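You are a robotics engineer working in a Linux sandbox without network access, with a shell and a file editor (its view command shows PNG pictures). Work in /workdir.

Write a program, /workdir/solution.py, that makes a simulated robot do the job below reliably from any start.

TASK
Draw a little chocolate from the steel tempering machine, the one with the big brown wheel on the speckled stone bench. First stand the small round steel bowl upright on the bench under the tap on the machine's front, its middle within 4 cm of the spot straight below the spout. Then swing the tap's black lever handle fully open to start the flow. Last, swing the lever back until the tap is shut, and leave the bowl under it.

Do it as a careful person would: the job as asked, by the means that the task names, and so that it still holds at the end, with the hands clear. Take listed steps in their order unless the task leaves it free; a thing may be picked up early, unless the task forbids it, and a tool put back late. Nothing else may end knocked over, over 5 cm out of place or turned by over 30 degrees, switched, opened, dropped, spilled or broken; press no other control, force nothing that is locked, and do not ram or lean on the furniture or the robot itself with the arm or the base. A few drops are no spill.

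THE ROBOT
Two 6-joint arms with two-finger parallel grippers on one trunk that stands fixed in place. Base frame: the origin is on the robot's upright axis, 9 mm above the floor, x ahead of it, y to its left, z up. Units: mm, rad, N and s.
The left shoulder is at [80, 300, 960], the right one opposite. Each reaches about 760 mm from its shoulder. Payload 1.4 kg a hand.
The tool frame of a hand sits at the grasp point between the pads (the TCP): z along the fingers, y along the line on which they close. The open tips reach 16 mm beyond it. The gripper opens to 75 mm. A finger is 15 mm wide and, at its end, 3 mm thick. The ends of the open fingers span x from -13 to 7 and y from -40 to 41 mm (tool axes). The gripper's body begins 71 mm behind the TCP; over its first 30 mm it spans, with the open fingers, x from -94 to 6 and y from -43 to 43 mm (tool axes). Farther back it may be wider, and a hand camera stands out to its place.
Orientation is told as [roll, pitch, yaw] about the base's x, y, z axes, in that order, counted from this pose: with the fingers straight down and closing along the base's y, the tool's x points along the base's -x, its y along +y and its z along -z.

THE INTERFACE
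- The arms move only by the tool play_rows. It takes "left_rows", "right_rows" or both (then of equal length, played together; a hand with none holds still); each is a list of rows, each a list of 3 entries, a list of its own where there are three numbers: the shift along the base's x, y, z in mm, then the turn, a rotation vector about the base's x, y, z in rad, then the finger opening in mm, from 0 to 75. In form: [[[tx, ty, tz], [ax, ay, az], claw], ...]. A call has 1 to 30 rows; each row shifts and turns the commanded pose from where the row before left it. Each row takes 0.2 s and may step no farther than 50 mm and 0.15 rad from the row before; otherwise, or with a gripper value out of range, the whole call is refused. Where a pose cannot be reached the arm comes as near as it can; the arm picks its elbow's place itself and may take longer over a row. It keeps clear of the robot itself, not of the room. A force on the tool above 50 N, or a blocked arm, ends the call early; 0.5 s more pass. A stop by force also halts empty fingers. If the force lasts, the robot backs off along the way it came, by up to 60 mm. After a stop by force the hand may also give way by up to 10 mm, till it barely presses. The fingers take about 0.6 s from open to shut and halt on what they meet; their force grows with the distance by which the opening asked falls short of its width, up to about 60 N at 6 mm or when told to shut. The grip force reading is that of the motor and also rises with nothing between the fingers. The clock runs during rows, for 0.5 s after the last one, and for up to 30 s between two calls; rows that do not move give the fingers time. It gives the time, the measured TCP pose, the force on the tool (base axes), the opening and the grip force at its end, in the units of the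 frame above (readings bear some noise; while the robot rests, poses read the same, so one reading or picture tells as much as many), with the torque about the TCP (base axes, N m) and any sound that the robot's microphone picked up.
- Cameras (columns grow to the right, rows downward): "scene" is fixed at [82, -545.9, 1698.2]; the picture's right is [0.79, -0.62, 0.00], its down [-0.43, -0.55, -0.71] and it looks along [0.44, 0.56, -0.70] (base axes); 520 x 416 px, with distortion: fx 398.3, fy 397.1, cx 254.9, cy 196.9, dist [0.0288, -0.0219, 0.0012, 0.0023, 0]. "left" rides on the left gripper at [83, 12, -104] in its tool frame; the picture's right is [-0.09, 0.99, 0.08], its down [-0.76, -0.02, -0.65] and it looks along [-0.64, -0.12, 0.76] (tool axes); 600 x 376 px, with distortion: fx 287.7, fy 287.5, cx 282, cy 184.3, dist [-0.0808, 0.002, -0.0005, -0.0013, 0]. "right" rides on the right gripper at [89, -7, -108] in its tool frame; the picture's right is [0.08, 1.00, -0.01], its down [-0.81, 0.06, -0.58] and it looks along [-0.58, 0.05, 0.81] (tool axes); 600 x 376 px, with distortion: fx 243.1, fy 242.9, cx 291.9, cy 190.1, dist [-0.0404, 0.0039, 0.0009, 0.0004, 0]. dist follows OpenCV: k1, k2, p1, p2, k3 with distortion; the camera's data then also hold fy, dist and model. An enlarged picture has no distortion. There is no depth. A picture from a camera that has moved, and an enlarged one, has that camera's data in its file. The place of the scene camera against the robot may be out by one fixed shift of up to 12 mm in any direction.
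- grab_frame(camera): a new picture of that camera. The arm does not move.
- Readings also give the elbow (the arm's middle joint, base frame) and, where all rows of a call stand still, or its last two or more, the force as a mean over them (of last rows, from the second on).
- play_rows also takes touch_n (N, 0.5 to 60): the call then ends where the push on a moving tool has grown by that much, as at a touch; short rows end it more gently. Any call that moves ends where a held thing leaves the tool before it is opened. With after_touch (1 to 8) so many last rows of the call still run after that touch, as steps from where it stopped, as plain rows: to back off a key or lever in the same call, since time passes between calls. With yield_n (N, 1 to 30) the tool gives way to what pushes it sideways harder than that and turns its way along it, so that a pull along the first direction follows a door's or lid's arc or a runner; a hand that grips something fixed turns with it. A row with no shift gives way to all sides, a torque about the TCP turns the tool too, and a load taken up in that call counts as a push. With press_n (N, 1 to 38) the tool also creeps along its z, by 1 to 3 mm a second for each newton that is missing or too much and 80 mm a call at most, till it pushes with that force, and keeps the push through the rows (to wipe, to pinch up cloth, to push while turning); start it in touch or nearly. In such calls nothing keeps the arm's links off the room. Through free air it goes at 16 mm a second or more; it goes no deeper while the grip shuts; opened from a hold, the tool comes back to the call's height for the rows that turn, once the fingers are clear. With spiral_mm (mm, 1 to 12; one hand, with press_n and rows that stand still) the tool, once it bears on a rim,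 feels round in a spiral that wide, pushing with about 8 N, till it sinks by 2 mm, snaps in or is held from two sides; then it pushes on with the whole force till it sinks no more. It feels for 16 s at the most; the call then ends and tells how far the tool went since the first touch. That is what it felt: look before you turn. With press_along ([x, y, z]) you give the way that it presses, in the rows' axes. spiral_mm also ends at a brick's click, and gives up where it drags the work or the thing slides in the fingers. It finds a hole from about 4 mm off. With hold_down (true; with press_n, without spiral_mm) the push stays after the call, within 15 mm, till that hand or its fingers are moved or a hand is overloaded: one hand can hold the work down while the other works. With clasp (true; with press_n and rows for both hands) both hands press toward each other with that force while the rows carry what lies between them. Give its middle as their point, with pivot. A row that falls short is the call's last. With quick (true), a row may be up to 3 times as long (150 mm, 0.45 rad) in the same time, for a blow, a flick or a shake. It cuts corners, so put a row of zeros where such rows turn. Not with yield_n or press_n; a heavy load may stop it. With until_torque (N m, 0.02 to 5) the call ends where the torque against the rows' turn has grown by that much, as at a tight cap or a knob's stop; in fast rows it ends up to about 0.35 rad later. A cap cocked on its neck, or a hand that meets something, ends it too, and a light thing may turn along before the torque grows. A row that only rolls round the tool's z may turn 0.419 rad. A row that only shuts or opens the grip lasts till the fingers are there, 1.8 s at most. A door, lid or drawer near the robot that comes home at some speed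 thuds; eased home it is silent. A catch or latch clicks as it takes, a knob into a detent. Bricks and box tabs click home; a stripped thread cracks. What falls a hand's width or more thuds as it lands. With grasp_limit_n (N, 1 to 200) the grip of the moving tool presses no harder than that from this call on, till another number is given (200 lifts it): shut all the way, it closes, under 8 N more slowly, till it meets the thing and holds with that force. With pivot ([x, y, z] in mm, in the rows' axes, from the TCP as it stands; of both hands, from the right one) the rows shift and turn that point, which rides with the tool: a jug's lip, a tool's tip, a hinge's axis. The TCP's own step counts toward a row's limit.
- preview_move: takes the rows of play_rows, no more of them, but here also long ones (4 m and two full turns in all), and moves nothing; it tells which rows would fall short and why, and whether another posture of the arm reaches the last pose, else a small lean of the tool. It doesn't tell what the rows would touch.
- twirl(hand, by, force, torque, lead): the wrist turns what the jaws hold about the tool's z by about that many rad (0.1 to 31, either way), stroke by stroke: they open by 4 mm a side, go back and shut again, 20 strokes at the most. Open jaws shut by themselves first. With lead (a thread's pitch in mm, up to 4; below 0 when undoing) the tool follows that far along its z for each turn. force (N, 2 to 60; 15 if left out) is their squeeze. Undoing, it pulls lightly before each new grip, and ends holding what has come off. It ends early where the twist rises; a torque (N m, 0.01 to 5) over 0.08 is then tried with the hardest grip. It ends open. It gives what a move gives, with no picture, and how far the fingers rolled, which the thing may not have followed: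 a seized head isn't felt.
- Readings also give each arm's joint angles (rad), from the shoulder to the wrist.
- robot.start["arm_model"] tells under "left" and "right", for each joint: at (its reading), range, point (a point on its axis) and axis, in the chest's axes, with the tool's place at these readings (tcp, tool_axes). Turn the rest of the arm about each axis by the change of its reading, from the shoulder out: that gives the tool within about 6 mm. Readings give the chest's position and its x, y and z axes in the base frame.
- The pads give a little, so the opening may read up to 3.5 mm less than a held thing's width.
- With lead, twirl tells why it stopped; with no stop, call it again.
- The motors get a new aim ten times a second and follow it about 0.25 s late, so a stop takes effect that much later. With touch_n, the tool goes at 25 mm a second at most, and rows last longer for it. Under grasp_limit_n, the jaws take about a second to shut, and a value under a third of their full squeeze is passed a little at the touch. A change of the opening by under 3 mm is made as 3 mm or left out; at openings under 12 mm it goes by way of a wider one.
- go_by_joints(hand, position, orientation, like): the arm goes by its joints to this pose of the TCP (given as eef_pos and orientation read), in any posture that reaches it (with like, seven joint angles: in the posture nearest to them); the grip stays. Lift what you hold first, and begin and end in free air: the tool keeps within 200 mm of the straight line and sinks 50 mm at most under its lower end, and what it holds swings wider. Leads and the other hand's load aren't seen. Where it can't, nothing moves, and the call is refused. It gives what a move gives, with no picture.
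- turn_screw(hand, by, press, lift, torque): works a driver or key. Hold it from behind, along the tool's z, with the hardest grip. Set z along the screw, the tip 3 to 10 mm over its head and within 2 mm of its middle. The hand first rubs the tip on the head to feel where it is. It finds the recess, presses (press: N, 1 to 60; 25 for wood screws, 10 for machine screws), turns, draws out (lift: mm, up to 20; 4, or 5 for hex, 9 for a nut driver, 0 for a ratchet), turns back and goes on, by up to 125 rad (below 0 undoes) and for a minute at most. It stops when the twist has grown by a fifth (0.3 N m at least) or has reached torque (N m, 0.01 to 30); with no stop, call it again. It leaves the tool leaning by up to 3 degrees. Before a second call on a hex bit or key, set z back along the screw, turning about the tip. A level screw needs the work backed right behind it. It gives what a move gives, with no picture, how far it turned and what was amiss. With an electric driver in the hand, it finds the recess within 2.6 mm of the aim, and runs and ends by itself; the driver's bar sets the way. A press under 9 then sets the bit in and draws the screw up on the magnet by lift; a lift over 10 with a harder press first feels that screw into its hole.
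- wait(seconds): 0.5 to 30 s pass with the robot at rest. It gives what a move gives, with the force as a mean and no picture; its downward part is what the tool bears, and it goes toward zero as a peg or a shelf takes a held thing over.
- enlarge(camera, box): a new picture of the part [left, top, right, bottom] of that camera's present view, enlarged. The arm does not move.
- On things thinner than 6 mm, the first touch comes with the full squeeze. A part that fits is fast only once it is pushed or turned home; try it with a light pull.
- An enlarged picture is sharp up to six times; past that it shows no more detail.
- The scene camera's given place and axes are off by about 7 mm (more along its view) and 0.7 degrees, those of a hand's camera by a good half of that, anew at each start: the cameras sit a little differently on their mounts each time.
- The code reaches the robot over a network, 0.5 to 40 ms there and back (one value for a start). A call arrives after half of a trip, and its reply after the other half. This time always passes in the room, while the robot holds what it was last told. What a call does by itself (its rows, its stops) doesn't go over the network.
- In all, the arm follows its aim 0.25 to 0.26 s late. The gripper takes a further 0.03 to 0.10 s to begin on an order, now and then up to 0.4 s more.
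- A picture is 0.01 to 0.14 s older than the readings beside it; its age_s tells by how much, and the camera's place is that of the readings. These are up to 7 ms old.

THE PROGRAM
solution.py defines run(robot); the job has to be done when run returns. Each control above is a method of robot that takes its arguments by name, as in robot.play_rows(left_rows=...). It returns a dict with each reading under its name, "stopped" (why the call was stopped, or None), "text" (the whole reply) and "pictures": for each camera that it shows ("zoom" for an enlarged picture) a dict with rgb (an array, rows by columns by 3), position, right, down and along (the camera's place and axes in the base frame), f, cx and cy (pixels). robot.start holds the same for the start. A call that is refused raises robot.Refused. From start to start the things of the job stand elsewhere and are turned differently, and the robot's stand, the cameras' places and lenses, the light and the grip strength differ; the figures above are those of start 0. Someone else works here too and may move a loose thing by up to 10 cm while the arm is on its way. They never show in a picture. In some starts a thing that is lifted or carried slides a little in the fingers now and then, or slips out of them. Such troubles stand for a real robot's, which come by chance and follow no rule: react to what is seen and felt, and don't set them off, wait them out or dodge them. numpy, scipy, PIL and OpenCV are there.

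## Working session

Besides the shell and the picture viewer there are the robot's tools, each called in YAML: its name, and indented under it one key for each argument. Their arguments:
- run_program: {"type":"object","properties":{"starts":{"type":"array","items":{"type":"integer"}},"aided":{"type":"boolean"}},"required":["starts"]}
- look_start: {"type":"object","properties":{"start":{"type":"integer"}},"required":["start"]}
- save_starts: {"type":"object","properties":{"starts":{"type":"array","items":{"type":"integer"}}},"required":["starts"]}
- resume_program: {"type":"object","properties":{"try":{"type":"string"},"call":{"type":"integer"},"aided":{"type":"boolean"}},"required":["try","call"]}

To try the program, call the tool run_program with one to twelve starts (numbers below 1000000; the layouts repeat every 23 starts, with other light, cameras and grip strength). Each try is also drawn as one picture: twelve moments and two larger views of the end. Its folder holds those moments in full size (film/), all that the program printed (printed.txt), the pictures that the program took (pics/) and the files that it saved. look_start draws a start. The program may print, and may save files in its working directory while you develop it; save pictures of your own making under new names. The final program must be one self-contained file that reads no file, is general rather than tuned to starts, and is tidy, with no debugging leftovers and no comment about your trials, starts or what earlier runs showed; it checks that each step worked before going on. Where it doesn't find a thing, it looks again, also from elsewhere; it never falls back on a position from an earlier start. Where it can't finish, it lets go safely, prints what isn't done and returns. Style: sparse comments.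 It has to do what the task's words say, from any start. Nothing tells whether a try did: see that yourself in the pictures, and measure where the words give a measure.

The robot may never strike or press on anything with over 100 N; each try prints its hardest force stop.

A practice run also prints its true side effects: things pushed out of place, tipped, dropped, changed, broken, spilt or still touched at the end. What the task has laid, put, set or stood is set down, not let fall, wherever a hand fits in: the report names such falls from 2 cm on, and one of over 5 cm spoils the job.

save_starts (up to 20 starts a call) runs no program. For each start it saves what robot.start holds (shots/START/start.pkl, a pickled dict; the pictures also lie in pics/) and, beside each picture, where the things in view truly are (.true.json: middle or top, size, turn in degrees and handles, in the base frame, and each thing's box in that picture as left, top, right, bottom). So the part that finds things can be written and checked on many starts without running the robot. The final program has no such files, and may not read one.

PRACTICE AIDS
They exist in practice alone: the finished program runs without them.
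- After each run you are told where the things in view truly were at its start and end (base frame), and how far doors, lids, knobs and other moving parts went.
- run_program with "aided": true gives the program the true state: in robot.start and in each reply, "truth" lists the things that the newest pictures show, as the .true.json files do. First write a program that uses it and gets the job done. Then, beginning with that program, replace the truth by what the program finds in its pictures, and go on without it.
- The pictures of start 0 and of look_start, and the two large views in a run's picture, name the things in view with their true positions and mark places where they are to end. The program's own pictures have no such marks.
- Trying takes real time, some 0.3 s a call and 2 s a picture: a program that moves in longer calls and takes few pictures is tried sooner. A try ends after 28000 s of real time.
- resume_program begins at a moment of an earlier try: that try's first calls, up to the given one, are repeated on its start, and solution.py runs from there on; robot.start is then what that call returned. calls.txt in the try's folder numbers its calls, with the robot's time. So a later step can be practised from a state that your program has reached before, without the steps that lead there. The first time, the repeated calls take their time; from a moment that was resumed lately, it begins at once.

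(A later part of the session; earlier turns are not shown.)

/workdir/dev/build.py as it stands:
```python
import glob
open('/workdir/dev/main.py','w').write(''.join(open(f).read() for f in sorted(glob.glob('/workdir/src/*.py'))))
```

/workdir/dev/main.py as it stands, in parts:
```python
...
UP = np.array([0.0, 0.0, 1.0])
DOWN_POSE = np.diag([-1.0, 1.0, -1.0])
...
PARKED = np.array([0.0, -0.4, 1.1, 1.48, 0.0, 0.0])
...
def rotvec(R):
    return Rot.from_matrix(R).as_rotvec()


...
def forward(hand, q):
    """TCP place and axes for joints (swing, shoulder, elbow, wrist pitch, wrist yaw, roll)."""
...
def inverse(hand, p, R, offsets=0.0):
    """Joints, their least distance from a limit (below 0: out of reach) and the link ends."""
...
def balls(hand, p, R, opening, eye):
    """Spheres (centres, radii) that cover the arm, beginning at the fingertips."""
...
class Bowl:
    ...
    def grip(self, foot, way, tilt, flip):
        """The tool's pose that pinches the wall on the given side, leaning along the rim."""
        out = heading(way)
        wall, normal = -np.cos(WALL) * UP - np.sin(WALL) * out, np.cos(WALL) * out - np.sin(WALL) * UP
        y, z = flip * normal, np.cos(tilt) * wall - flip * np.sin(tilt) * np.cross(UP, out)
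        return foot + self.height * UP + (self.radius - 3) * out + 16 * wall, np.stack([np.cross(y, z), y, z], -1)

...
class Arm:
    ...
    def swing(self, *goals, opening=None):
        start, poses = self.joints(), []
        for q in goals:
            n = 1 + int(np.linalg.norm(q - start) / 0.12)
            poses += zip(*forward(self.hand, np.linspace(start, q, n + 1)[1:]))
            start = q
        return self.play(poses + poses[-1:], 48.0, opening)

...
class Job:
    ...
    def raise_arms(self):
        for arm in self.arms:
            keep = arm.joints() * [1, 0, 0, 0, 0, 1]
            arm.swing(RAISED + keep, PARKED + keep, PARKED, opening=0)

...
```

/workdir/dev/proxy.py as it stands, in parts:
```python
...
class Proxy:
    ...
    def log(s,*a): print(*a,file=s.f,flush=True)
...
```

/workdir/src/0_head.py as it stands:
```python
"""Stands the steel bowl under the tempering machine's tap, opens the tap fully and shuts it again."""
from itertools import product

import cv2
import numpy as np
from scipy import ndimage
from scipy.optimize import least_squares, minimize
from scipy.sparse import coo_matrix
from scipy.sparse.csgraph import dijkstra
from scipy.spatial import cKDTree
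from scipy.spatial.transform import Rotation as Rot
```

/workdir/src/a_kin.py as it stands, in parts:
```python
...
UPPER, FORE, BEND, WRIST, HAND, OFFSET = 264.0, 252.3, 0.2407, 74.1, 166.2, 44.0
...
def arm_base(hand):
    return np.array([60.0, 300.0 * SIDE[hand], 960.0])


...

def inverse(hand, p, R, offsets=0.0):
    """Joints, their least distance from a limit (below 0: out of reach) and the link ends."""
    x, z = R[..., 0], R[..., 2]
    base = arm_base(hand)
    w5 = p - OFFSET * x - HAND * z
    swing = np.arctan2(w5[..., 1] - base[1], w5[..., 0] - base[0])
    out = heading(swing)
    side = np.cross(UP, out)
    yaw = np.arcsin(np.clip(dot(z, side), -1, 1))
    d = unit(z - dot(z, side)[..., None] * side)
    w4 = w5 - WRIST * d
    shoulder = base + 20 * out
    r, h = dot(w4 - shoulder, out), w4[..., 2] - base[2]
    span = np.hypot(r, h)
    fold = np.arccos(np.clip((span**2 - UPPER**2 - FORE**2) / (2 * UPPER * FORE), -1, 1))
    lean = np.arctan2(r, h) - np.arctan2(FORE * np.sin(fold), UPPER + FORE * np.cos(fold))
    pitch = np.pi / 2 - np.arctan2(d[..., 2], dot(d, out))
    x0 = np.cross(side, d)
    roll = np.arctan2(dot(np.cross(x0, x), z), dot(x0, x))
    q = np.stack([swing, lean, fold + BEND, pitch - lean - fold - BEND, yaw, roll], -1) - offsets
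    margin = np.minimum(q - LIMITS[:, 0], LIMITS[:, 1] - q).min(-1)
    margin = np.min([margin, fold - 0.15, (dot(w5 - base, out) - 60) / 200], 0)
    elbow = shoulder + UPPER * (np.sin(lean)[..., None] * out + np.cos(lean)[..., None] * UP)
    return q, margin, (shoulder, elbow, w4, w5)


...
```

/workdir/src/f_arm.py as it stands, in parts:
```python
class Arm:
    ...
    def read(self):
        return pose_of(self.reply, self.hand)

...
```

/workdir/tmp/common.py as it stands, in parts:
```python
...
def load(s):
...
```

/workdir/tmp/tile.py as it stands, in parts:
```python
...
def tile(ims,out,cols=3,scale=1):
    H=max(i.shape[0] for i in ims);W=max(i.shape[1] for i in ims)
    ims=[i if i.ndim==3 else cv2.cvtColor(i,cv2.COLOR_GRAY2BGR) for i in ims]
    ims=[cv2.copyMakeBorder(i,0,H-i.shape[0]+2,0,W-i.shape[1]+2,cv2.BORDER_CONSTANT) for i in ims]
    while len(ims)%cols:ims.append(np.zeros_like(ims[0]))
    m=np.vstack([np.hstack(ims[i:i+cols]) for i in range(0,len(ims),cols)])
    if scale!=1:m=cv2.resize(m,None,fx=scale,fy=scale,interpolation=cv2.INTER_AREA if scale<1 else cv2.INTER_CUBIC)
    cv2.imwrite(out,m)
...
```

```bash
cd /workdir && for s in 2 27; do echo == $s; ls runs/013_start$s; tail -8 runs/013_start$s/log.txt | cut -c1-220; tail -4 runs/013_start$s/calls.txt| cut -c1-200; wc -l runs/013_start$s/calls.txt; cat runs/013_start$s/printed.txt | tail -5; ls runs/013_start$s/pics | wc -l; du -sh runs/013_start$s; done; wc -l runs/01[23]*/calls.txt; df -h . | tail -1; free -m
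```

```text
== 2
calls.txt
film
film.png
log.txt
pics
printed.txt
solution.py
246 t217.5 left swing<survey<place_bowl 1 [ 344.7  298.6 1349.8] lag [-1.5 -0.7  1.5] F [ 0.1 -1.7 -2.7] 0.0 41.2 
256 t221.7 left swing<survey<place_bowl 14 [ 318.3  179.  1375.9] lag [-0.8 -1.1  0.8] F [ 1.1  2.1 -4.1] 0.0 41.2 
266 t227.1 left swing<survey<place_bowl 20 [ 259.7  300.8 1258.7] lag [-1.2  0.8  3. ] F [ 0.5 -2.   2.9] 0.0 41.1 
267 t231.8 right swing<survey<place_bowl 20 [ 338.6 -379.  1371.3] lag [ 1.6  0.5 -0.1] F [0.9 0.5 2.6] 0.0 37.2 
277 t237.9 right swing<survey<place_bowl 22 [ 280.5 -147.1 1397.7] lag [ 2.5 -0.3 -1.2] F [ 3.  -2.4 -7.1] 0.0 38.0 
287 t245.5 right swing<survey<place_bowl 30 [ 178.8  -36.4 1342.9] lag [ 2.3  0.8 -3.4] F [ 0.3  0.  -1.8] 0.0 37.8 
288 t246.2 right swing<survey<place_bowl 1 [ 179.1  -36.5 1343.1] lag [ 2.6  0.7 -3.2] F [-0.3  0.   0.5] 0.0 37.6 
298 t251.0 right swing<survey<place_bowl 17 [ 261.3 -300.9 1256.1] lag [ 0.4 -0.9  0.4] F [0.6 1.9 2.6] 0.0 37.6 
295 246.5 s enlarge
296 246.6 s enlarge
297 246.6 s enlarge
298 251.0 s play_rows
298 runs/013_start2/calls.txt
468
74M	runs/013_start2
== 27
calls.txt
film
film.png
log.txt
pics
printed.txt
solution.py
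141 t108.5 left swing<survey<place_bowl 21 [ 261.7  299.2 1255.5] lag [ 0.8 -0.8 -0.2] F [ 0.1 -0.2  1.5] 0.0 43.9 
142 t112.2 right swing<survey<place_bowl 15 [ 347.3 -313.1 1342.6] lag [-1.5 -3.  -1.1] F [-0.5 -0.3 -1.3] 0.0 40.2 
152 t119.2 right swing<survey<place_bowl 28 [ 253.4  -86.4 1342.5] lag [-0.6 -0.6 -1.2] F [-0.6 -1.2 -4.9] 0.0 40.3 
162 t123.5 right swing<survey<place_bowl 13 [ 281.9 -153.2 1397.5] lag [ 0.1 -0.9 -1.4] F [-0.9  2.5 -2.2] 0.0 40.1 
172 t129.1 right swing<survey<place_bowl 20 [ 259.6 -299.8 1254.7] lag [-1.3  0.2 -1. ] F [-0.5 -1.7  5.2] 0.0 40.5 
bowl [-102.3  236.6    0. ] 64.24886865360688 68.62658300905149
plan left [2385.9    0.8   -1. ] [[ 540.   199.6 1006.6    4.2]
 [ 497.1   63.  1006.6    4.2]]
170 123.8 s enlarge
171 123.8 s enlarge
172 129.1 s play_rows
173 145.9 s play_rows
173 runs/013_start27/calls.txt
294
54M	runs/013_start27
  229 runs/012_start1/calls.txt
  230 runs/012_start21/calls.txt
  450 runs/012_start23/calls.txt
  230 runs/012_start3/calls.txt
  876 runs/013_start17/calls.txt
  326 runs/013_start18/calls.txt
  298 runs/013_start2/calls.txt
  173 runs/013_start27/calls.txt
  289 runs/013_start6/calls.txt
  394 runs/013_start8/calls.txt
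 3495 total
/dev/vda        252G  9.6G   72G  12% /
               total        used        free      shared  buff/cache   available
Mem:            3983         326        3311          13         571        3657
Swap:              0           0           0
```

View /workdir/runs/013_start18/glances.png

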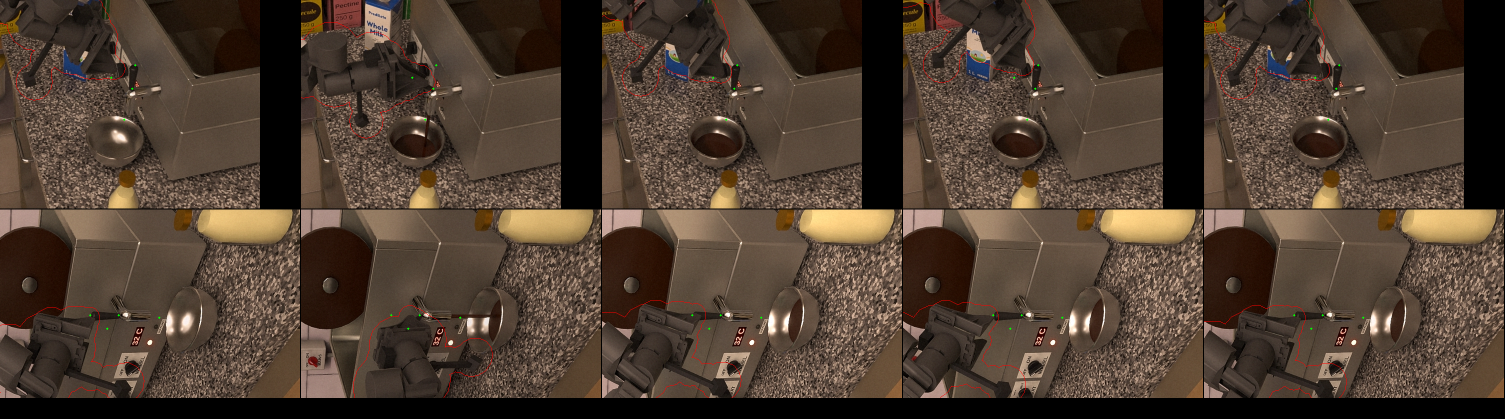

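```bash
cd /workdir; grep -n -E "lever|tap |ease|fingers<work|reach" runs/013_start8/log.txt | cut -c1-330 | sed -n 1,50p
```

```text
65:lever right [0.1 0.  0.2]
69:303 t257.5 right move<settle<work_lever 1 [ 628.7  -89.8 1138.7] lag [-1.6 -1.4  8.2] F [ 0.2 -0.7  2.6] 49.7 0.1 
70:304 t258.3 right move<settle<work_lever 1 [ 630.9  -88.7 1130.9] lag [-1.  -1.7  8.6] F [3.2 1.  3.2] 49.7 0.1 
71:305 t260.2 right move<settle<work_lever 7 [ 702.3  -83.2 1126.4] lag [-2.8  2.   5.9] F [-10.2  -4.4  -3.8] 49.7 0.0 
72:306 t260.9 right move<settle<work_lever 1 [ 705.   -85.7 1123.8] lag [-2.9  1.5  9.3] F [-6.2 -1.1 -0.8] 49.7 0.1 
73:307 t261.7 right move<settle<work_lever 1 [ 705.1  -85.5 1121.6] lag [-2.9  1.2 10.5] F [-0.3  0.9  2.4] 49.7 0.0 
74:308 t263.2 right fingers<work_lever<draw 3 [ 705.3  -88.6 1121.3] lag [-2.7 -1.9 10.2] F [-5.3 -2.3 -0.2] 14.0 57.1 
75:309 t265.0 right move<swing_lever<work_lever 6 [ 668.   -87.2 1112.1] lag [ 9.8  0.8 17.1] F [19.4  6.8  1.4] 14.2 56.6 
76:   lever 10 39.9 -14
77:310 t265.7 right move<swing_lever<work_lever 1 [ 665.9  -87.3 1110.6] lag [10.9  0.8 19.5] F [22.3  7.4  0.6] 14.2 56.8 
78:   lever 15 42.6 -15
79:311 t266.4 right move<swing_lever<work_lever 1 [ 663.7  -86.9 1108.5] lag [12.   1.3 21.2] F [21.6  6.   1.2] 14.2 57.8 
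80:   lever 20 45.8 -15
81:312 t267.2 right move<swing_lever<work_lever 1 [ 661.8  -87.2 1107.1] lag [13.3  1.2 23.7] F [25.   8.1  1.6] 14.2 56.7 
82:   lever 25 48.3 -17
83:313 t267.9 right move<swing_lever<work_lever 1 [ 659.5  -86.8 1104.9] lag [14.2  1.7 25.3] F [31.1  9.4  0.3] 14.2 56.8 
84:   lever 30 51.6 -20
85:314 t268.6 right move<swing_lever<work_lever 1 [ 658.4  -86.7 1104.5] lag [16.4  1.9 28.8] F [36.2 12.8  3.5] 14.4 57.0 
86:   lever 35 52.6 -26
87:317 t270.7 right move<swing_lever<work_lever 7 [ 696.2  -89.2 1119.2] lag [-19.1  -4.5  -1.5] F [-19.4  -9.    0.4] 14.2 56.4 
88:   lever 10 11.2 -20
89:318 t271.4 right move<swing_lever<work_lever 1 [ 701.   -89.3 1120.1] lag [-19.5  -4.8  -0.7] F [-15.9  -6.3   1. ] 14.2 57.0 
90:   lever 15 5.7 -16
91:319 t272.1 right move<swing_lever<work_lever 1 [ 707.7  -89.  1120.4] lag [-18.   -4.8  -0.6] F [-16.3  -5.9   1.7] 14.2 57.6 
92:   lever 20 -1.7 -16
93:320 t272.9 right move<swing_lever<work_lever 1 [ 708.7  -88.7 1120.8] lag [-20.3  -4.    0.7] F [-11.5  -2.5   4.2] 14.2 57.2 
94:   lever 25 -2.7 -12
95:321 t273.6 right ease<work_lever<draw 1 [ 708.   -88.5 1120.9] lag [-8.8 -1.4  0.4] F [-9.1 -1.7  3.2] 14.2 56.9  right hand out of reach, approached as far as the arm can: row 1 (row 1: the arm is stretched; short by 5.0 mm and 0.052 rad)
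96:322 t274.9 right fingers<work_lever<draw 3 [ 717.8  -83.7 1123.3] lag [9.8 4.8 2.4] F [0.8 0.9 1.6] 50.2 0.1 
97:323 t276.1 right move<work_lever<draw 3 [ 658.8  -84.4 1127.5] lag [15.9  2.6 -8.1] F [8.8 4.1 2.2] 50.2 0.0 
98:tap True True [-0.11, -0.08, 0.14, 0.19, 0.54, 0.0]
99:326 t277.6 right move<settle<work_lever 4 [ 619.5  -87.5 1104.3] lag [17.1  2.6 -8.9] F [8.8 4.  1.1] 50.2 0.0 
100:327 t278.6 right move<settle<work_lever 2 [ 607.4  -89.7 1116.4] lag [17.   3.  -5.6] F [ 4.1  2.2 -0.8] 50.2 0.1 
101:328 t279.3 right move<settle<work_lever 1 [ 606.6  -90.2 1111.1] lag [16.1  2.9 -7.5] F [4.1 0.8 1. ] 50.2 0.1 
102:329 t281.4 right move<settle<work_lever 8 [ 687.9  -83.8 1115.7] lag [10.1  3.1  2.5] F [-6.6 -3.3 -2.7] 50.2 0.1 
103:330 t282.2 right move<settle<work_lever 1 [ 682.5  -85.8 1096.5] lag [ 15.2   4.4 -14. ] F [10.1  4.7  0. ] 50.2 0.0 
104:331 t283.1 right move<settle<work_lever 2 [ 681.1  -86.8 1108.6] lag [ 15.4   4.5 -16.4] F [-1.3  0.5 -2.9] 50.2 0.1 
105:332 t284.6 right fingers<work_lever<draw 3 [ 681.3  -88.4 1109.1] lag [ 15.6   2.9 -15.9] F [-1.  -0.3 -0.1] 13.9 57.2 
106:333 t286.4 right move<swing_lever<work_lever 6 [ 685.2  -89.7 1111.9] lag [-30.1  -5.   -8.8] F [-36.7  -9.5   2.9] 13.9 57.0 
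107:   lever 10 26.2 -37
108:334 t287.1 right move<swing_lever<work_lever 1 [ 685.7  -89.7 1112.1] lag [-34.8  -5.2  -8.7] F [-32.8  -5.6   5.8] 13.9 56.8 
109:   lever 15 25.9 -33
110:335 t287.9 right move<swing_lever<work_lever 1 [ 686.7  -89.2 1112.7] lag [-39.   -5.   -8.3] F [-28.7  -3.3   9.8] 13.9 57.1 
111:   lever 20 24.9 -29
112:336 t288.6 right move<swing_lever<work_lever 1 [ 687.6  -89.2 1113.5] lag [-41.4  -4.5  -6.6] F [-22.7   0.6  13.2] 13.9 57.2 
113:   lever 25 23.7 -23
114:337 t289.3 right move<swing_lever<work_lever 1 [ 687.8  -89.3 1113.4] lag [-42.7  -3.3  -4.9] F [-23.8  -0.3  13.3] 13.9 57.1 
115:   lever 30 23.5 -24
116:338 t290.1 right move<swing_lever<work_lever 1 [ 687.9  -89.5 1112.9] lag [-44.1  -2.3  -3.6] F [-25.    0.4  13.5] 13.9 56.7 
117:   lever 35 23.7 -25
```

```bash
cd /workdir; cp solution.py dev/wrapper.py; python - <<'E'
import pickle,glob
d=pickle.load(open(sorted(glob.glob('shots/*/start.pkl'))[0],'rb'))
for j in d['arm_model']['left']['joints'] if 'joints' in d['arm_model']['left'] else [d['arm_model']['left']]: print(j)
E
grep -n "body" runs/013_start17/log.txt | head -3 | cut -c1-600; grep -n "^plan" -A1 runs/013_start17/log.txt | head -4
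cat > solution.py <<'E'
import sys; sys.path[:0]=['/workdir/dev','/workdir/tmp']
import main, pickle, re
from main import *
from proxy import Proxy
def run(robot):
    robot=Proxy(robot); log=robot.log
    job=Job(robot); job.raise_arms(); a=job.arms[0]
    def raw(rows,**k):
        r=robot._r.play_rows(left_rows=rows,**k); a.reply=r
        log(rows[0],len(rows),r['left_eef_pos'],r['left_orientation'],r['left_joint angles'],r['stopped'],[l for l in r['text'].split('\n') if 'reach' in l]); return r
    r=robot.preview_move(left_rows=[[[10,0,0],[0,0,0],0]]); log(r)
    r=robot.preview_move(left_rows=[[[0,0,200],[0,0,0],0]]*3+[[[0,0,-200],[0,0,0],0]]*3); log(r)
    a.swing(np.array([0,-.12,.7,1.2,0,0]))
    log('cmd',a.p)
    raw([[[0,0,20],[0,0,0],0]]*3)
    raw([[[0,0,0],[0,0,0],0]]*2)
    raw([[[0,0,-20],[0,0,0],0]]*3)
    raw([[[0,0,0],[0,0,0],0]]*2)
    p,R=forward('left',PARKED)
    for k in range(2):
        try:
            r=robot.go_by_joints(hand='left',position=p.tolist(),orientation=Rot.from_matrix(R@DOWN_POSE).as_euler('xyz').tolist()); log(p,r['text']); a.reply=r
        except robot.Refused as e: log('refused',e)
    a.p,a.R=p,R
    # body survey by preview
    rng=np.random.default_rng(0); out=[]
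    bowl=Bowl(np.zeros(3),60,62)
    while len(out)<260:
        foot=np.array([rng.uniform(120,400),rng.uniform(-100,600),rng.uniform(760,1000)])
        p,R=bowl.grip(foot,np.array(rng.uniform(0,6.28)),rng.uniform(-.3,.9),rng.choice([1,-1])); p=p+26*UP
        q,m,_=inverse('left',p,R)
        if m<.04: continue
        c,rad=balls('left',p,R,6,a.eye[0])
        if (c[:21,0]-rad[:21]).min()>190: continue
        rows=[]; P,Q=a.p,a.R
        for pp,RR in zip(*forward('left',np.linspace(PARKED,q,13)[1:])):
            rows.append([(pp-P).tolist(),rotvec(RR@Q.T).tolist(),6]); P,Q=pp,RR
        try: t=robot.preview_move(left_rows=rows)['text']
        except robot.Refused as e: t='REF '+str(e)
        out.append((q,t))
    pickle.dump((a.eye,out),open('body.pkl','wb'))
E
```

```text
{'at': [-0.00105, 0.46443, 0.0, 1.62944, 1.04807, 1.57638, -0.00524], 'range': [[-2.58309, 3.01942], [-1.53589, 2.05949], [0.0, 0.0], [0.03491, 3.05433], [-1.53589, 1.53589], [0.03491, 3.10669], [-2.05949, 2.05949]], 'point': [[60.0, 300.0, -40.9], [80.0, 300.0, 0.0], [80.0, 300.0, 0.0], [198.2, 300.1, 236.0], [440.5, 300.4, 165.7], [479.9, 300.4, 91.6], [440.4, 300.6, 56.4]], 'axis': [[0.0, 0.0, -1.0], [-0.001, 1.0, 0.0], [0.0, 0.0, 0.0], [-0.001, 1.0, 0.0], [-0.001, 1.0, 0.0], [1.0, 0.001, -0.0003], [0.0003, -0.0056, 1.0]], 'slides': [False, False, False, False, False, False, False], 'tcp': [396.4, 301.5, -74.6], 'tool_axes': [[-1.0, 0.0042, 0.0003], [0.0042, 1.0, 0.0056], [-0.0003, 0.0056, -1.0]]}
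23:100 t89.6 left move<carry<place_bowl 30 [214.9 453.7 981.3] lag [-266.8   71.     0.4] F [-0.7  1.8 -0.3] 6.7 54.5  left hand out of reach, approached as far as the arm can: row 15 (row 15: the arm would meet the robot's body; short by 8.0 mm and 0.0 rad)
24:101 t90.3 left move<settle<carry 4 [214.9 453.7 981.3] lag [-0.  -0.  25.7] F [0.2 1.8 0.7] 6.7 54.8  left hand out of reach, approached as far as the arm can: row 1 (row 1: the arm would meet the robot's body; short by 6.0 mm and 0.0 rad)
43:197 t166.8 left move<settle<carry 3 [ 205.9  422.2 1006.8] lag [-2.5 -2.3  6.8] F [ 1.5 -2.2  2.6] 50.4 0.1  left hand out of reach, approached as far as the arm can: row 3 (row 3: the arm would meet the robot's body; short by 5.0 mm and 0.0 rad)
15:plan left [3504.8    0.9   -1. ] [[199.9 600.3 909.8   4.9]
16- [485.6 427.8 909.8   4.7]]
--
39:plan left [3362.8    0.9   -1. ] [[191.9 485.9 909.8   5.6]
```

run_program:
  starts: [17]
  aided: true

```text
start 17: the program ran to its end; ended at 21 s after 272 calls; force stops 0; side effects: none; picture: runs/014_start17/film.png
truly, at the start (base frame, mm): ganache bowl middle [188.0, 603.0, 938.0], turned 139.0 degrees; spot under the chocolate tap top [482.0, 439.0, 908.0], turned -41.0 degrees; chocolate tempering machine tap middle [488.0, 446.0, 1144.0], turned to 0.0 degrees (shut 0.0, open 50.0); chocolate tempering machine heat dial middle [336.0, 640.0, 999.0], turned to 60.0 degrees (shut 0.0, open 120.0); drink bottle middle [285.0, 472.0, 1002.0], turned 93.0 degrees; fruit puree tub middle [291.0, 802.0, 963.0], turned 41.0 degrees; chocolate tempering machine wheel switch middle [399.0, 586.0, 999.0], turned to 0.0 degrees (shut 0.0, open 90.0); chocolate bench first drawer middle [354.0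, 546.0, 782.0], slid to 0.0 (shut 0.0, open 340.0); extract bottle middle [-215.0, 902.0, 1011.0], turned -14.0 degrees; extract bottle middle [-154.0, 1008.0, 1011.0], turned 81.0 degrees; extract bottle middle [-300.0, 863.0, 1011.0], turned 59.0 degrees
truly, at the end (base frame, mm): ganache bowl middle [188.0, 603.0, 938.0], turned 139.0 degrees; spot under the chocolate tap top [482.0, 439.0, 908.0], turned -41.0 degrees; chocolate tempering machine tap middle [488.0, 446.0, 1144.0], turned to 0.0 degrees (shut 0.0, open 50.0); drink bottle middle [285.0, 472.0, 1002.0], turned 93.0 degrees; chocolate tempering machine wheel switch middle [399.0, 586.0, 999.0], turned to 0.0 degrees (shut 0.0, open 90.0); chocolate tempering machine heat dial middle [336.0, 640.0, 999.0], turned to 60.0 degrees (shut 0.0, open 120.0)
truly, parts that move: chocolate tempering machine tap turns from 0 (shut) to 50 (open) degrees: 0 at the start, 0 to 0 on the way, 0 at the end; chocolate tempering machine heat dial turns from 0 (shut) to 120 (open) degrees: 60 at the start, 60 to 60 on the way, 60 at the end; chocolate tempering machine wheel switch turns from 0 (shut) to 90 (open) degrees: 0 at the start, 0 to 0 on the way, 0 at the end; chocolate bench first drawer slides from 0 (shut) to 340 (open) mm: 0 at the start, 0 to 0 on the way, 0 at the end
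```

```bash
cd /workdir; cut -c1-900 runs/014_start17/log.txt | grep -v -E "^(right_|left_f|left_g|chest|left_el|left_op)"; python - <<'E'
import pickle,collections,re
eye,out=pickle.load(open('runs/014_start17/body.pkl','rb'))
c=collections.Counter(re.sub(r'[-\d.]+','#',t)[:330] for q,t in out)
for k,v in c.most_common(8): print(v,k)
E
```

```text
1 t6.5 left swing<raise_arms<run 30 [ 257.4  339.4 1256.6] lag [-3.5 39.4  0.9] F [-0.2  2.5 -1.4] 0.0 42.4 
2 t7.8 left swing<raise_arms<run 3 [ 259.6  298.4 1256.6] lag [-1.3 -1.6  0.9] F [0.7 2.8 2.9] 0.0 42.4 
3 t12.3 right swing<raise_arms<run 20 [ 260.8 -299.2 1253.8] lag [-0.1  0.8 -1.9] F [-0.2 -0.6 -3.9] 0.0 42.3 
{'stopped': None, 'text': 'every row is in reach', 'every row is in reach': '', 'truth': [{'name': 'ganache bowl', 'centre': [188.0, 603.0, 938.0], 'size': [116.0, 116.0, 61.0], 'yaw': 139.0, 'tilt': 0, 'foot_top_z': [908.0, 969.0]}, {'name': 'spot under the chocolate tap', 'top': [482.0, 439.0, 908.0], 'size': [97.0, 97.0], 'yaw': -41.0}, {'name': 'chocolate tempering machine tap', 'centre': [488.0, 446.0, 1144.0], 'handles': [[488.0, 446.0, 1150.0]], 'moves': 'turns', 'axis': [0.76, -0.65, 0.0], 'pivot': [488.0, 446.0, 1107.0], 'now': 0.0, 'shut_open': [0.0, 50.0]}, {'name': 'drink bottle', 'centre': [285.0, 472.0, 1002.0], 'size': [56.0, 53.0, 187.0], 'yaw': 93.0, 'tilt': 0, 'foot_top_z': [908.0, 1095.0]}, {'name': 'chocolate tempering machine wheel switch', 'centre': [399.0, 586.0, 999.0], 'handles': [[394.0, 581.0, 999.0]], 'moves': 'turns', 'axis': [0.65, 0.76, 0.0], 'pivot': [405.
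{'stopped': None, 'text': 'left hand would fall short: row 1, 2, 3, 4, 5, 6 (row 1: joint 4 at its end (1 is at the shoulder); short by 190.0 mm and 0.0 rad; another posture of the arm reaches the last pose)', 'left hand would fall short': 'row 1, 2, 3, 4, 5, 6 (row 1: joint 4 at its end (1 is at the shoulder); short by 190.0 mm and 0.0 rad; another posture of the arm reaches the last pose)', 'truth': [{'name': 'ganache bowl', 'centre': [188.0, 603.0, 938.0], 'size': [116.0, 116.0, 61.0], 'yaw': 139.0, 'tilt': 0, 'foot_top_z': [908.0, 969.0]}, {'name': 'spot under the chocolate tap', 'top': [482.0, 439.0, 908.0], 'size': [97.0, 97.0], 'yaw': -41.0}, {'name': 'chocolate tempering machine tap', 'centre': [488.0, 446.0, 1144.0], 'handles': [[488.0, 446.0, 1150.0]], 'moves': 'turns', 'axis': [0.76, -0.65, 0.0], 'pivot': [488.0, 446.0, 1107.0], 'now': 0.0, 'shut_open': [0.0, 50.0]}, {'name': 
6 t14.0 left swing<run<<module> 6 [ 355.4  300.6 1365.1] lag [-2.9  0.6 -2. ] F [-1.  -2.7 -7.9] 0.0 42.7 
cmd [ 358.3  300.  1367.1]
[[0, 0, 20], [0, 0, 0], 0] 3 [356.1, 300.4, 1382.7] [0.002, -1.372, 0.0] [-0.002, 0.061, 0.0, 0.312, 1.398, 1.571, 0.0] None ["left hand out of reach, approached as far as the arm can: row 1 (row 1: the arm can't take that pose from this posture; short by 7.0 mm and 0.0 rad)"]
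[[0, 0, 0], [0, 0, 0], 0] 2 [356.2, 300.6, 1382.5] [-0.002, -1.37, 0.002] [-0.003, 0.063, 0.0, 0.309, 1.4, 1.569, 0.0] None []
[[0, 0, -20], [0, 0, 0], 0] 3 [358.1, 300.4, 1320.2] [-0.002, -1.356, 0.002] [-0.003, -0.354, 0.0, 1.204, 0.935, 1.567, 0.0] None []
[[0, 0, 0], [0, 0, 0], 0] 2 [357.7, 300.0, 1319.2] [-0.002, -1.353, 0.0] [0.0, -0.356, 0.0, 1.208, 0.937, 1.569, 0.0] None []
[ 260.9  300.  1255.7] t: 18.6
left_eef_pos: [263.4, 299.8, 1254.7]
left_orientation: [-0.002, -0.955, -0.004]
left_joint angles: [-0.003, -0.391, 0.0, 1.098, 1.48, 1.566, -0.003]
[ 260.9  300.  1255.7] t: 19.3
left_eef_pos: [263.4, 300.0, 1254.7]
left_orientation: [-0.002, -0.955, -0.002]
left_joint angles: [-0.005, -0.391, 0.0, 1.098, 1.48, 1.564, -0.003]
227 every row is in reach
11 left hand would fall short: row # (row #: the arm would meet the robot's body; short by # mm and # rad; no clear posture reaches the last pose from here)
10 left hand would fall short: row # (row #: the arm would meet the robot's body; short by # mm and # rad; no clear posture reaches the last pose from here; it does with the tool turned by [#, #, #] rad about the base axes)
4 left hand would fall short: row #, # (row #: the arm would meet the robot's body; short by # mm and # rad; no clear posture reaches the last pose from here; it does with the tool turned by [#, #, #] rad about the base axes)
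3 left hand would fall short: row #, #, # (row #: the arm would meet the robot's body; short by # mm and # rad; no clear posture reaches the last pose from here)
3 left hand would fall short: row #, #, #, # (row #: the arm would meet the robot's body; short by # mm and # rad; no clear posture reaches the last pose from here)
1 left hand would fall short: row #, #, # (row #: the arm would meet the robot's body; short by # mm and # rad; no clear posture reaches the last pose from here; it does with the tool turned by [#, #, #] rad about the base axes)
1 left hand would fall short: row #, # (row #: the arm would meet the robot's body; short by # mm and # rad; no clear posture reaches the last pose from here)
```

```bash
cd /workdir/tmp; cat > w11.py <<'E'
from reg2 import *; import re
eye,out=pickle.load(open('/workdir/runs/014_start17/body.pkl','rb'))
Q=[];Y=[]
for q,t in out:
    m=re.search(r'short: row ([\d, ]+)\(',t); bad=[int(x) for x in m.group(1).split(',')] if m else []
    for k,qq in enumerate(np.linspace(PARKED,q,13)[1:],1):
        if k>6: Q.append(qq); Y.append(k in bad)
Q=np.array(Q);Y=np.array(Y); print(len(Y),Y.sum())
c,r=balls('left',*forward('left',Q),6,eye[0]); c=c[:,:21]; r=r[:21]
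def gap(x):
    d=np.stack([c[...,0]-x[0],np.abs(c[...,1])-x[1],c[...,2]-x[2]],-1)
    box=np.linalg.norm(np.maximum(d,0),axis=-1)+np.minimum(d.max(-1),0)
    return (box-r).min(-1)
from scipy.optimize import differential_evolution
def loss(x):
    g=gap(x); return np.logaddexp(0,np.where(Y,g,-g)/3).sum()
f=differential_evolution(loss,[(60,200),(300,500),(850,1050)],seed=0,maxiter=40); print(f.x,f.fun)
g=gap(f.x); print(np.sort(g[Y])[-12:],np.sort(g[~Y])[:25])
for i in np.argsort(-np.where(Y,g,-1e3))[:5]: print(forward('left',Q[i])[0],c[i][np.argmin(c[i][:,0]-r)])
E
python w11.py
```

```text
1560 55
[ 80.2 374.9 971.1] 261.44362272676483
[18.8 19.6 24.3 25.1 26.1 26.5 27.6 27.9 30.4 33.3 41.5 49.4] [-51.3 -50.3 -40.6 -29.1 -24.1 -22.9 -18.9 -14.3 -12.4 -12.  -11.8 -10.3  -9.9  -8.3  -7.9  -7.5  -5.5  -4.8  -2.2  -1.   -0.8   0.7   1.4   1.7   3.7]
[156.2 332.2 960.1] [  56.1  295.8 1042.5]
[253.8 212.1 963.8] [ 144.5  282.1 1168.5]
[166.1  99.5 852.3] [135.5 165.5 965.6]
[240.6 207.  932. ] [ 138.7  281.7 1138.4]
[162.3 285.6 895.5] [ 102.3  279.9 1015.8]
```

View /workdir/runs/013_start17/film.png

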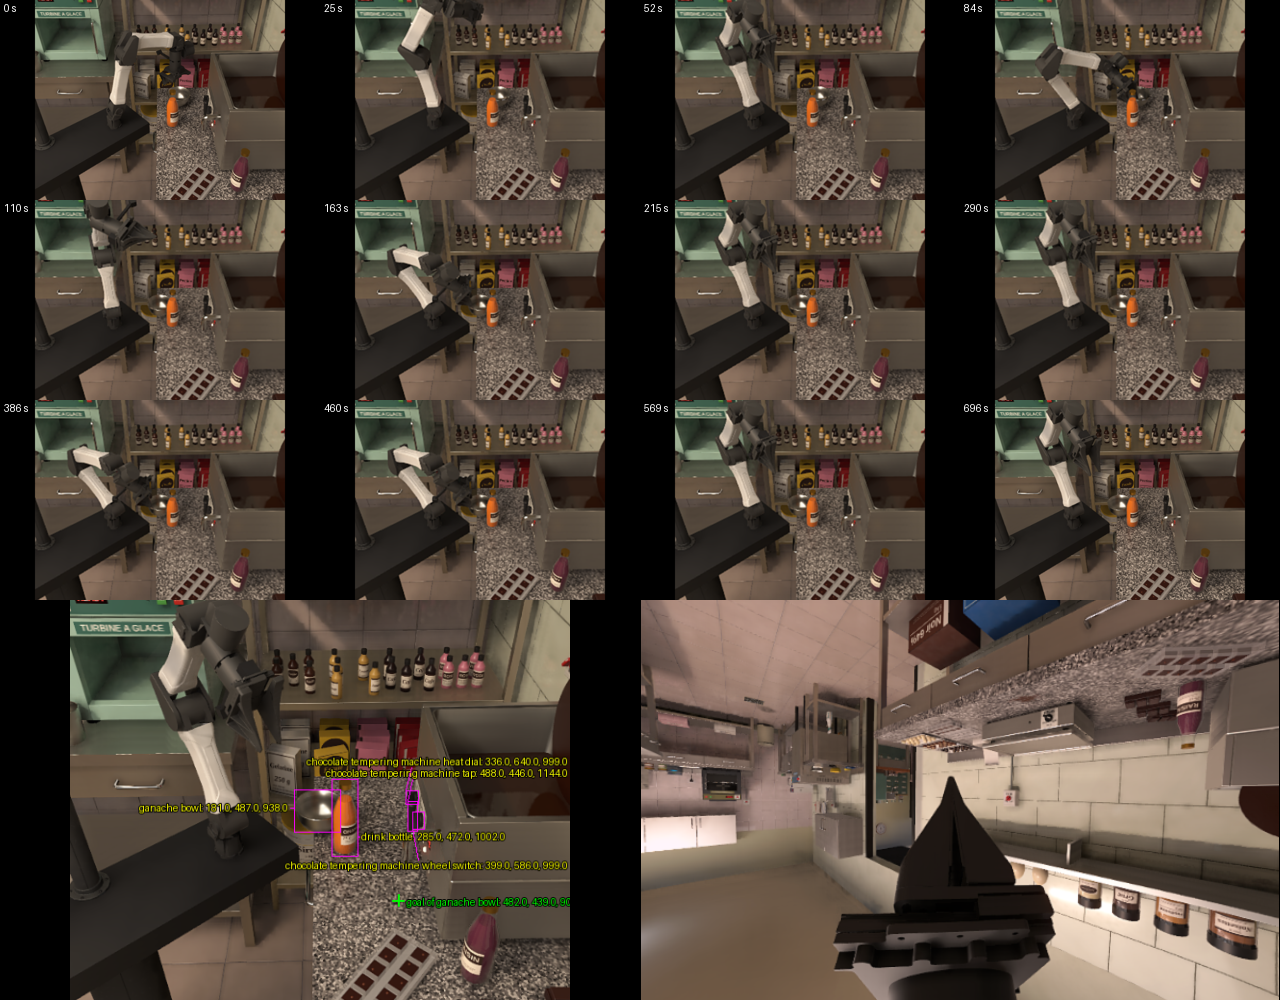

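```bash
cd /workdir/tmp; cat >> w11.py <<'E'
_,_,(sh,el,w4,w5)=inverse('left',*forward('left',Q))
def seg(a,b):
    a=a[:,None];b=b[:,None]; t=np.clip(dot(c-a,b-a)/dot(b-a,b-a),0,1)[...,None]
    return np.linalg.norm(c-a-t*(b-a),axis=-1)
up=(seg(sh,el)-r).min(-1); B=np.tile(arm_base('left'),(len(Q),1)); col=(seg(B-[0,0,70],B)-r).min(-1)
box=gap
def gap(x): return np.min([box(x),up-x[3],col-x[4]],0)
f=differential_evolution(loss,[(60,200),(300,500),(850,1050),(0,100),(0,120)],seed=0,maxiter=60); print(f.x,f.fun)
for x in (f.x,[100,400,900,40,60],[100,400,900,55,0]):
    g=gap(x); print(np.sort(g[Y])[-12:],np.sort(g[~Y])[:25])
E
python w11.py | tail -4; sed -n 15,24p /workdir/runs/013_start17/log.txt | cut -c1-200
```

```text
[163.  419.3 851.   30.4  58.9] 40.20718072683392
[-3.9 -3.6 -3.5 -2.  -1.8 -1.8 -1.2 -0.3  1.7  3.1  6.3 63.3] [-6.1 -4.  -3.7 -1.6  0.3  0.6  1.5  2.5  3.8  4.1  4.6  4.7  5.7  6.1  7.2  7.6  8.1  8.5  8.7  9.2  9.4  9.4  9.5  9.5  9.6]
[-4.6 -3.1 -2.9  0.4  2.   4.1  5.3 11.4 15.1 23.2 25.2 52.6] [-24.6 -17.  -13.6 -11.1 -10.4  -8.4  -7.5  -6.6  -4.9  -3.5  -2.7  -0.8   1.5   2.4   2.7   3.4   4.7   6.1   6.2   6.2   6.6   7.5   8.3   8.3   8.4]
[-14.  -11.4  -8.7  -8.2  -4.6   0.2   0.4   4.1  11.4  23.2  25.2  52.6] [-24.6 -19.9 -18.5 -17.  -14.5 -13.6 -11.6 -11.2 -11.1 -10.4  -8.4  -7.5  -7.   -6.6  -6.   -5.9  -5.4  -5.1  -3.6  -3.6  -2.9  -2.1  -1.9  -1.8  -1.8]
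plan left [3504.8    0.9   -1. ] [[199.9 600.3 909.8   4.9]
 [485.6 427.8 909.8   4.7]]
77 t78.2 left swing<travel<carry 25 [ 160.5  530.7 1027.2] lag [ 0.9 -0.8  2.2] F [ 1.2 -0.3  2.1] 50.6 0.1 
close 2 [ 0.4 -0.   0. ] [0.46, 0.62]
96 t82.6 left move<settle<carry 3 [ 171.9  538.3 1007.2] lag [ 0.1 -0.1  1.8] F [-2.7  2.6  2.6] 50.6 0.0 
97 t84.1 left move<settle<carry 5 [203.9 550.7 959.8] lag [-0.   0.5  3.6] F [-2.6  1.8  2.3] 50.6 0.0 
98 t84.8 left move<settle<carry 1 [204.5 550.2 956. ] lag [0.6 0.6 3.3] F [-2.6 -0.2  2.1] 50.6 0.0 
99 t86.1 left fingers<carry<place_bowl 3 [204.5 549.9 954.3] lag [0.6 0.3 1.6] F [-0.7  0.   0.2] 6.7 55.1 
100 t89.6 left move<carry<place_bowl 30 [214.9 453.7 981.3] lag [-266.8   71.     0.4] F [-0.7  1.8 -0.3] 6.7 54.5  left hand out of reach, approached as far as the arm can: row 15 (row 15: the arm wo
101 t90.3 left move<settle<carry 4 [214.9 453.7 981.3] lag [-0.  -0.  25.7] F [0.2 1.8 0.7] 6.7 54.8  left hand out of reach, approached as far as the arm can: row 1 (row 1: the arm would meet the rob
```

```bash
cd /workdir; for d in runs/012_start{1,21,23,3} runs/013_start{6,18,8}; do echo $d $(grep "^lever" $d/log.txt|head -1); awk '/^tap/{exit} /^   lever/{printf "%s:%s(%s) ",$2,$3,$4}' $d/log.txt; echo; done; grep -E "ease|fingers<work|move<work" runs/013_start{6,18}/log.txt runs/012_start{1,3}/log.txt | cut -c6-190
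```

```text
runs/012_start1 lever left [-0.1 -0.3 0.2]

runs/012_start21 lever right [0. 0. 0.2]

runs/012_start23 lever right [0. 0. 0.2]

runs/012_start3 lever left [0.3 0. 0.5]

runs/013_start6 lever right [0. 0. 0.2]
10:44.8(-8) 15:48.4(-8) 20:50.9(-7) 25:54.8(-9) 30:55.4(-13) 10:-1.4(-9) 15:-1.9(-12) 
runs/013_start18 lever left [0.5 0. 0.5]
10:42.3(-10) 15:44.8(-9) 20:47.1(-11) 25:49.4(-13) 30:51.8(-14) 35:52.8(-18) 10:8.9(-12) 15:5.3(-11) 20:-0.4(-12) 25:-0.7(-17) 
runs/013_start8 lever right [0.1 0. 0.2]
10:39.9(-14) 15:42.6(-15) 20:45.8(-15) 25:48.3(-17) 30:51.6(-20) 35:52.6(-26) 10:11.2(-20) 15:5.7(-16) 20:-1.7(-16) 25:-2.7(-12) 
013_start6/log.txt:202 t158.7 right fingers<work_lever<draw 3 [ 606.3 -382.5 1258.1] lag [-5.2 -1.3  5.6] F [-7.4 -0.3  0.2] 16.5 51.9 
013_start6/log.txt:212 t166.4 right ease<work_lever<draw 1 [ 606.8 -384.1 1258.2] lag [-5.   3.9  1.2] F [-3.8  1.7 -0.3] 16.3 52.4 
013_start6/log.txt:213 t168.2 right fingers<work_lever<draw 3 [ 606.7 -383.2 1258.4] lag [-5.1  4.8  1.4] F [-2.6 -0.5 -1.9] 50.3 0.1 
013_start6/log.txt:214 t169.5 right move<work_lever<draw 4 [ 563.8 -325.2 1255.5] lag [ 3.2 -1.4 -3.9] F [-1.8 -1.2 -3.4] 50.3 0.0 
013_start18/log.txt:204 t163.5 left fingers<work_lever<draw 3 [ 570.3  416.4 1104.5] lag [-4.5  0.4  1.5] F [-2.3 -0.8  0.2] 15.5 57.1 
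013_start18/log.txt:217 t173.6 left ease<work_lever<draw 1 [ 569.2  415.8 1104.3] lag [-8.9 -7.  -0.4] F [-14.9  -2.1  -3.2] 15.8 57.5 
013_start18/log.txt:218 t175.3 left fingers<work_lever<draw 3 [ 572.6  420.1 1106.7] lag [-5.5 -2.7  2. ] F [-4.7 -1.9 -2.8] 49.8 0.1 
013_start18/log.txt:219 t176.6 left move<work_lever<draw 4 [ 527.5  378.6 1138. ] lag [ 2.8  1.4 -7.2] F [ 1.7  1.6 -0.8] 49.8 0.0 
013_start18/log.txt:225 t182.1 left fingers<work_lever<draw 3 [ 556.   402.5 1103.1] lag [-1.9  0.1  0.7] F [-4.2 -0.1 -0.4] 16.2 57.0 
013_start18/log.txt:236 t191.4 left ease<work_lever<draw 3 [ 552.9  403.2 1110.1] lag [-25.1 -21.1   2.9] F [-15.1  -7.2  -3.3] 16.5 57.2 
013_start18/log.txt:237 t192.7 left fingers<work_lever<draw 3 [ 572.1  422.2 1115.2] lag [-5.9 -2.1  8. ] F [-2.7 -1.   1.4] 49.5 0.0 
013_start18/log.txt:238 t194.0 left move<work_lever<draw 4 [ 526.7  384.5 1153.7] lag [ 0.8  1.2 -5.8] F [3.7 1.3 1.1] 49.5 0.2 
013_start18/log.txt:246 t200.7 left fingers<work_lever<draw 3 [ 566.1  411.7 1107.1] lag [-4.6  1.   1.7] F [-3.9 -0.8 -0.1] 16.2 56.8 
013_start18/log.txt:248 t203.0 left ease<work_lever<draw 1 [ 564.9  411.6 1107.6] lag [-6.1 -4.4  1.1] F [-2.9 -2.8 -0.4] 16.5 57.0 
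013_start18/log.txt:249 t204.3 left fingers<work_lever<draw 3 [ 565.2  415.4 1109.3] lag [-5.8 -0.6  2.8] F [-6.6 -1.8 -3.3] 50.5 0.1 
013_start18/log.txt:250 t205.6 left move<work_lever<draw 4 [ 519.8  372.9 1143.5] lag [ 2.8  2.1 -1.8] F [4.1 0.4 2.2] 50.5 0.0 
```

```bash
cd /workdir; cp -r src old/src_v1 && python - <<'E'
import re
def sub(f,a,b,n=1):
    s=open(f).read(); assert s.count(a)>=1,(f,a); open(f,'w').write(s.replace(a,b) if n==0 else s.replace(a,b,n))
sub('src/0_head.py','from itertools import product','from contextlib import suppress\nfrom itertools import product')
K='src/a_kin.py'
sub(K,'''    fold = np.arccos(np.clip((span**2 - UPPER**2 - FORE**2) / (2 * UPPER * FORE), -1, 1))
''','''    fold = np.maximum(np.arccos(np.clip((span**2 - UPPER**2 - FORE**2) / (2 * UPPER * FORE), -1, 1)), least_fold)
''')
sub(K,'def inverse(hand, p, R, offsets=0.0):','def inverse(hand, p, R, offsets=0.0, least_fold=0.0):')
open(K,'a').write('''

def trunk_gap(P):
    x, y, z = P[..., 0], np.abs(P[..., 1]), P[..., 2]
    return np.minimum(np.max([x - 150, y - 400, z - 900], 0), np.linalg.norm([x - 60, y - 300, z - 935], axis=0) - 70)


def own_gap(centres, radii):
    """The hand's distance from the trunk and from its own upper arm."""
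    hand, upper = centres[..., :20, :], centres[..., None, -3:, :]
    gap = np.minimum(trunk_gap(hand), np.linalg.norm(hand[..., None, :] - upper, axis=-1).min(-1) - radii[-1])
    return (gap - radii[:20]).min(-1)
''')
E
python dev/build.py; cd tmp; head -9 w11.py > w12.py; cat >> w12.py <<'E'
g=own_gap(*balls('left',*forward('left',Q),6,eye[0])); print(np.sort(g[Y])[-12:],np.sort(g[~Y])[:40])
i=np.argmax(np.where(Y,g,-1e3)); print(Q[i],forward('left',Q[i])[0]); print(balls('left',*forward('left',Q[i]),6,eye[0])[0][14:21])
E
python w12.py
```

```text
1560 55
[-6.7 -6.5 -3.9 -3.1 -2.8 -2.6 -1.2  3.   5.2  5.4  8.8 14.2] [-44.9 -32.3 -28.7 -27.7 -25.5 -24.5 -21.3 -18.2 -17.6 -16.5 -16.4 -15.6 -15.4 -13.2 -12.  -11.2 -10.1  -8.4  -7.7  -7.2  -6.6  -6.4  -6.3  -6.   -5.9  -5.2  -4.8  -4.5  -4.1  -2.2  -1.8  -0.7   0.1
   0.6   1.4   1.4   1.5   1.8   2.4   3.3]
[-1.6  0.3  1.7  0.9  0.7 -0.9] [119.2 -71.7 929. ]
[[  67.9  -69.7 1051.2]
 [  42.5  -61.7 1082.3]
 [  10.8    0.5  963.2]
 [  21.   -14.1  980.3]
 [  32.9  -31.2 1000.2]
 [  39.3 -125.1 1096.3]
 [  43.1  -45.9 1154.9]]
```

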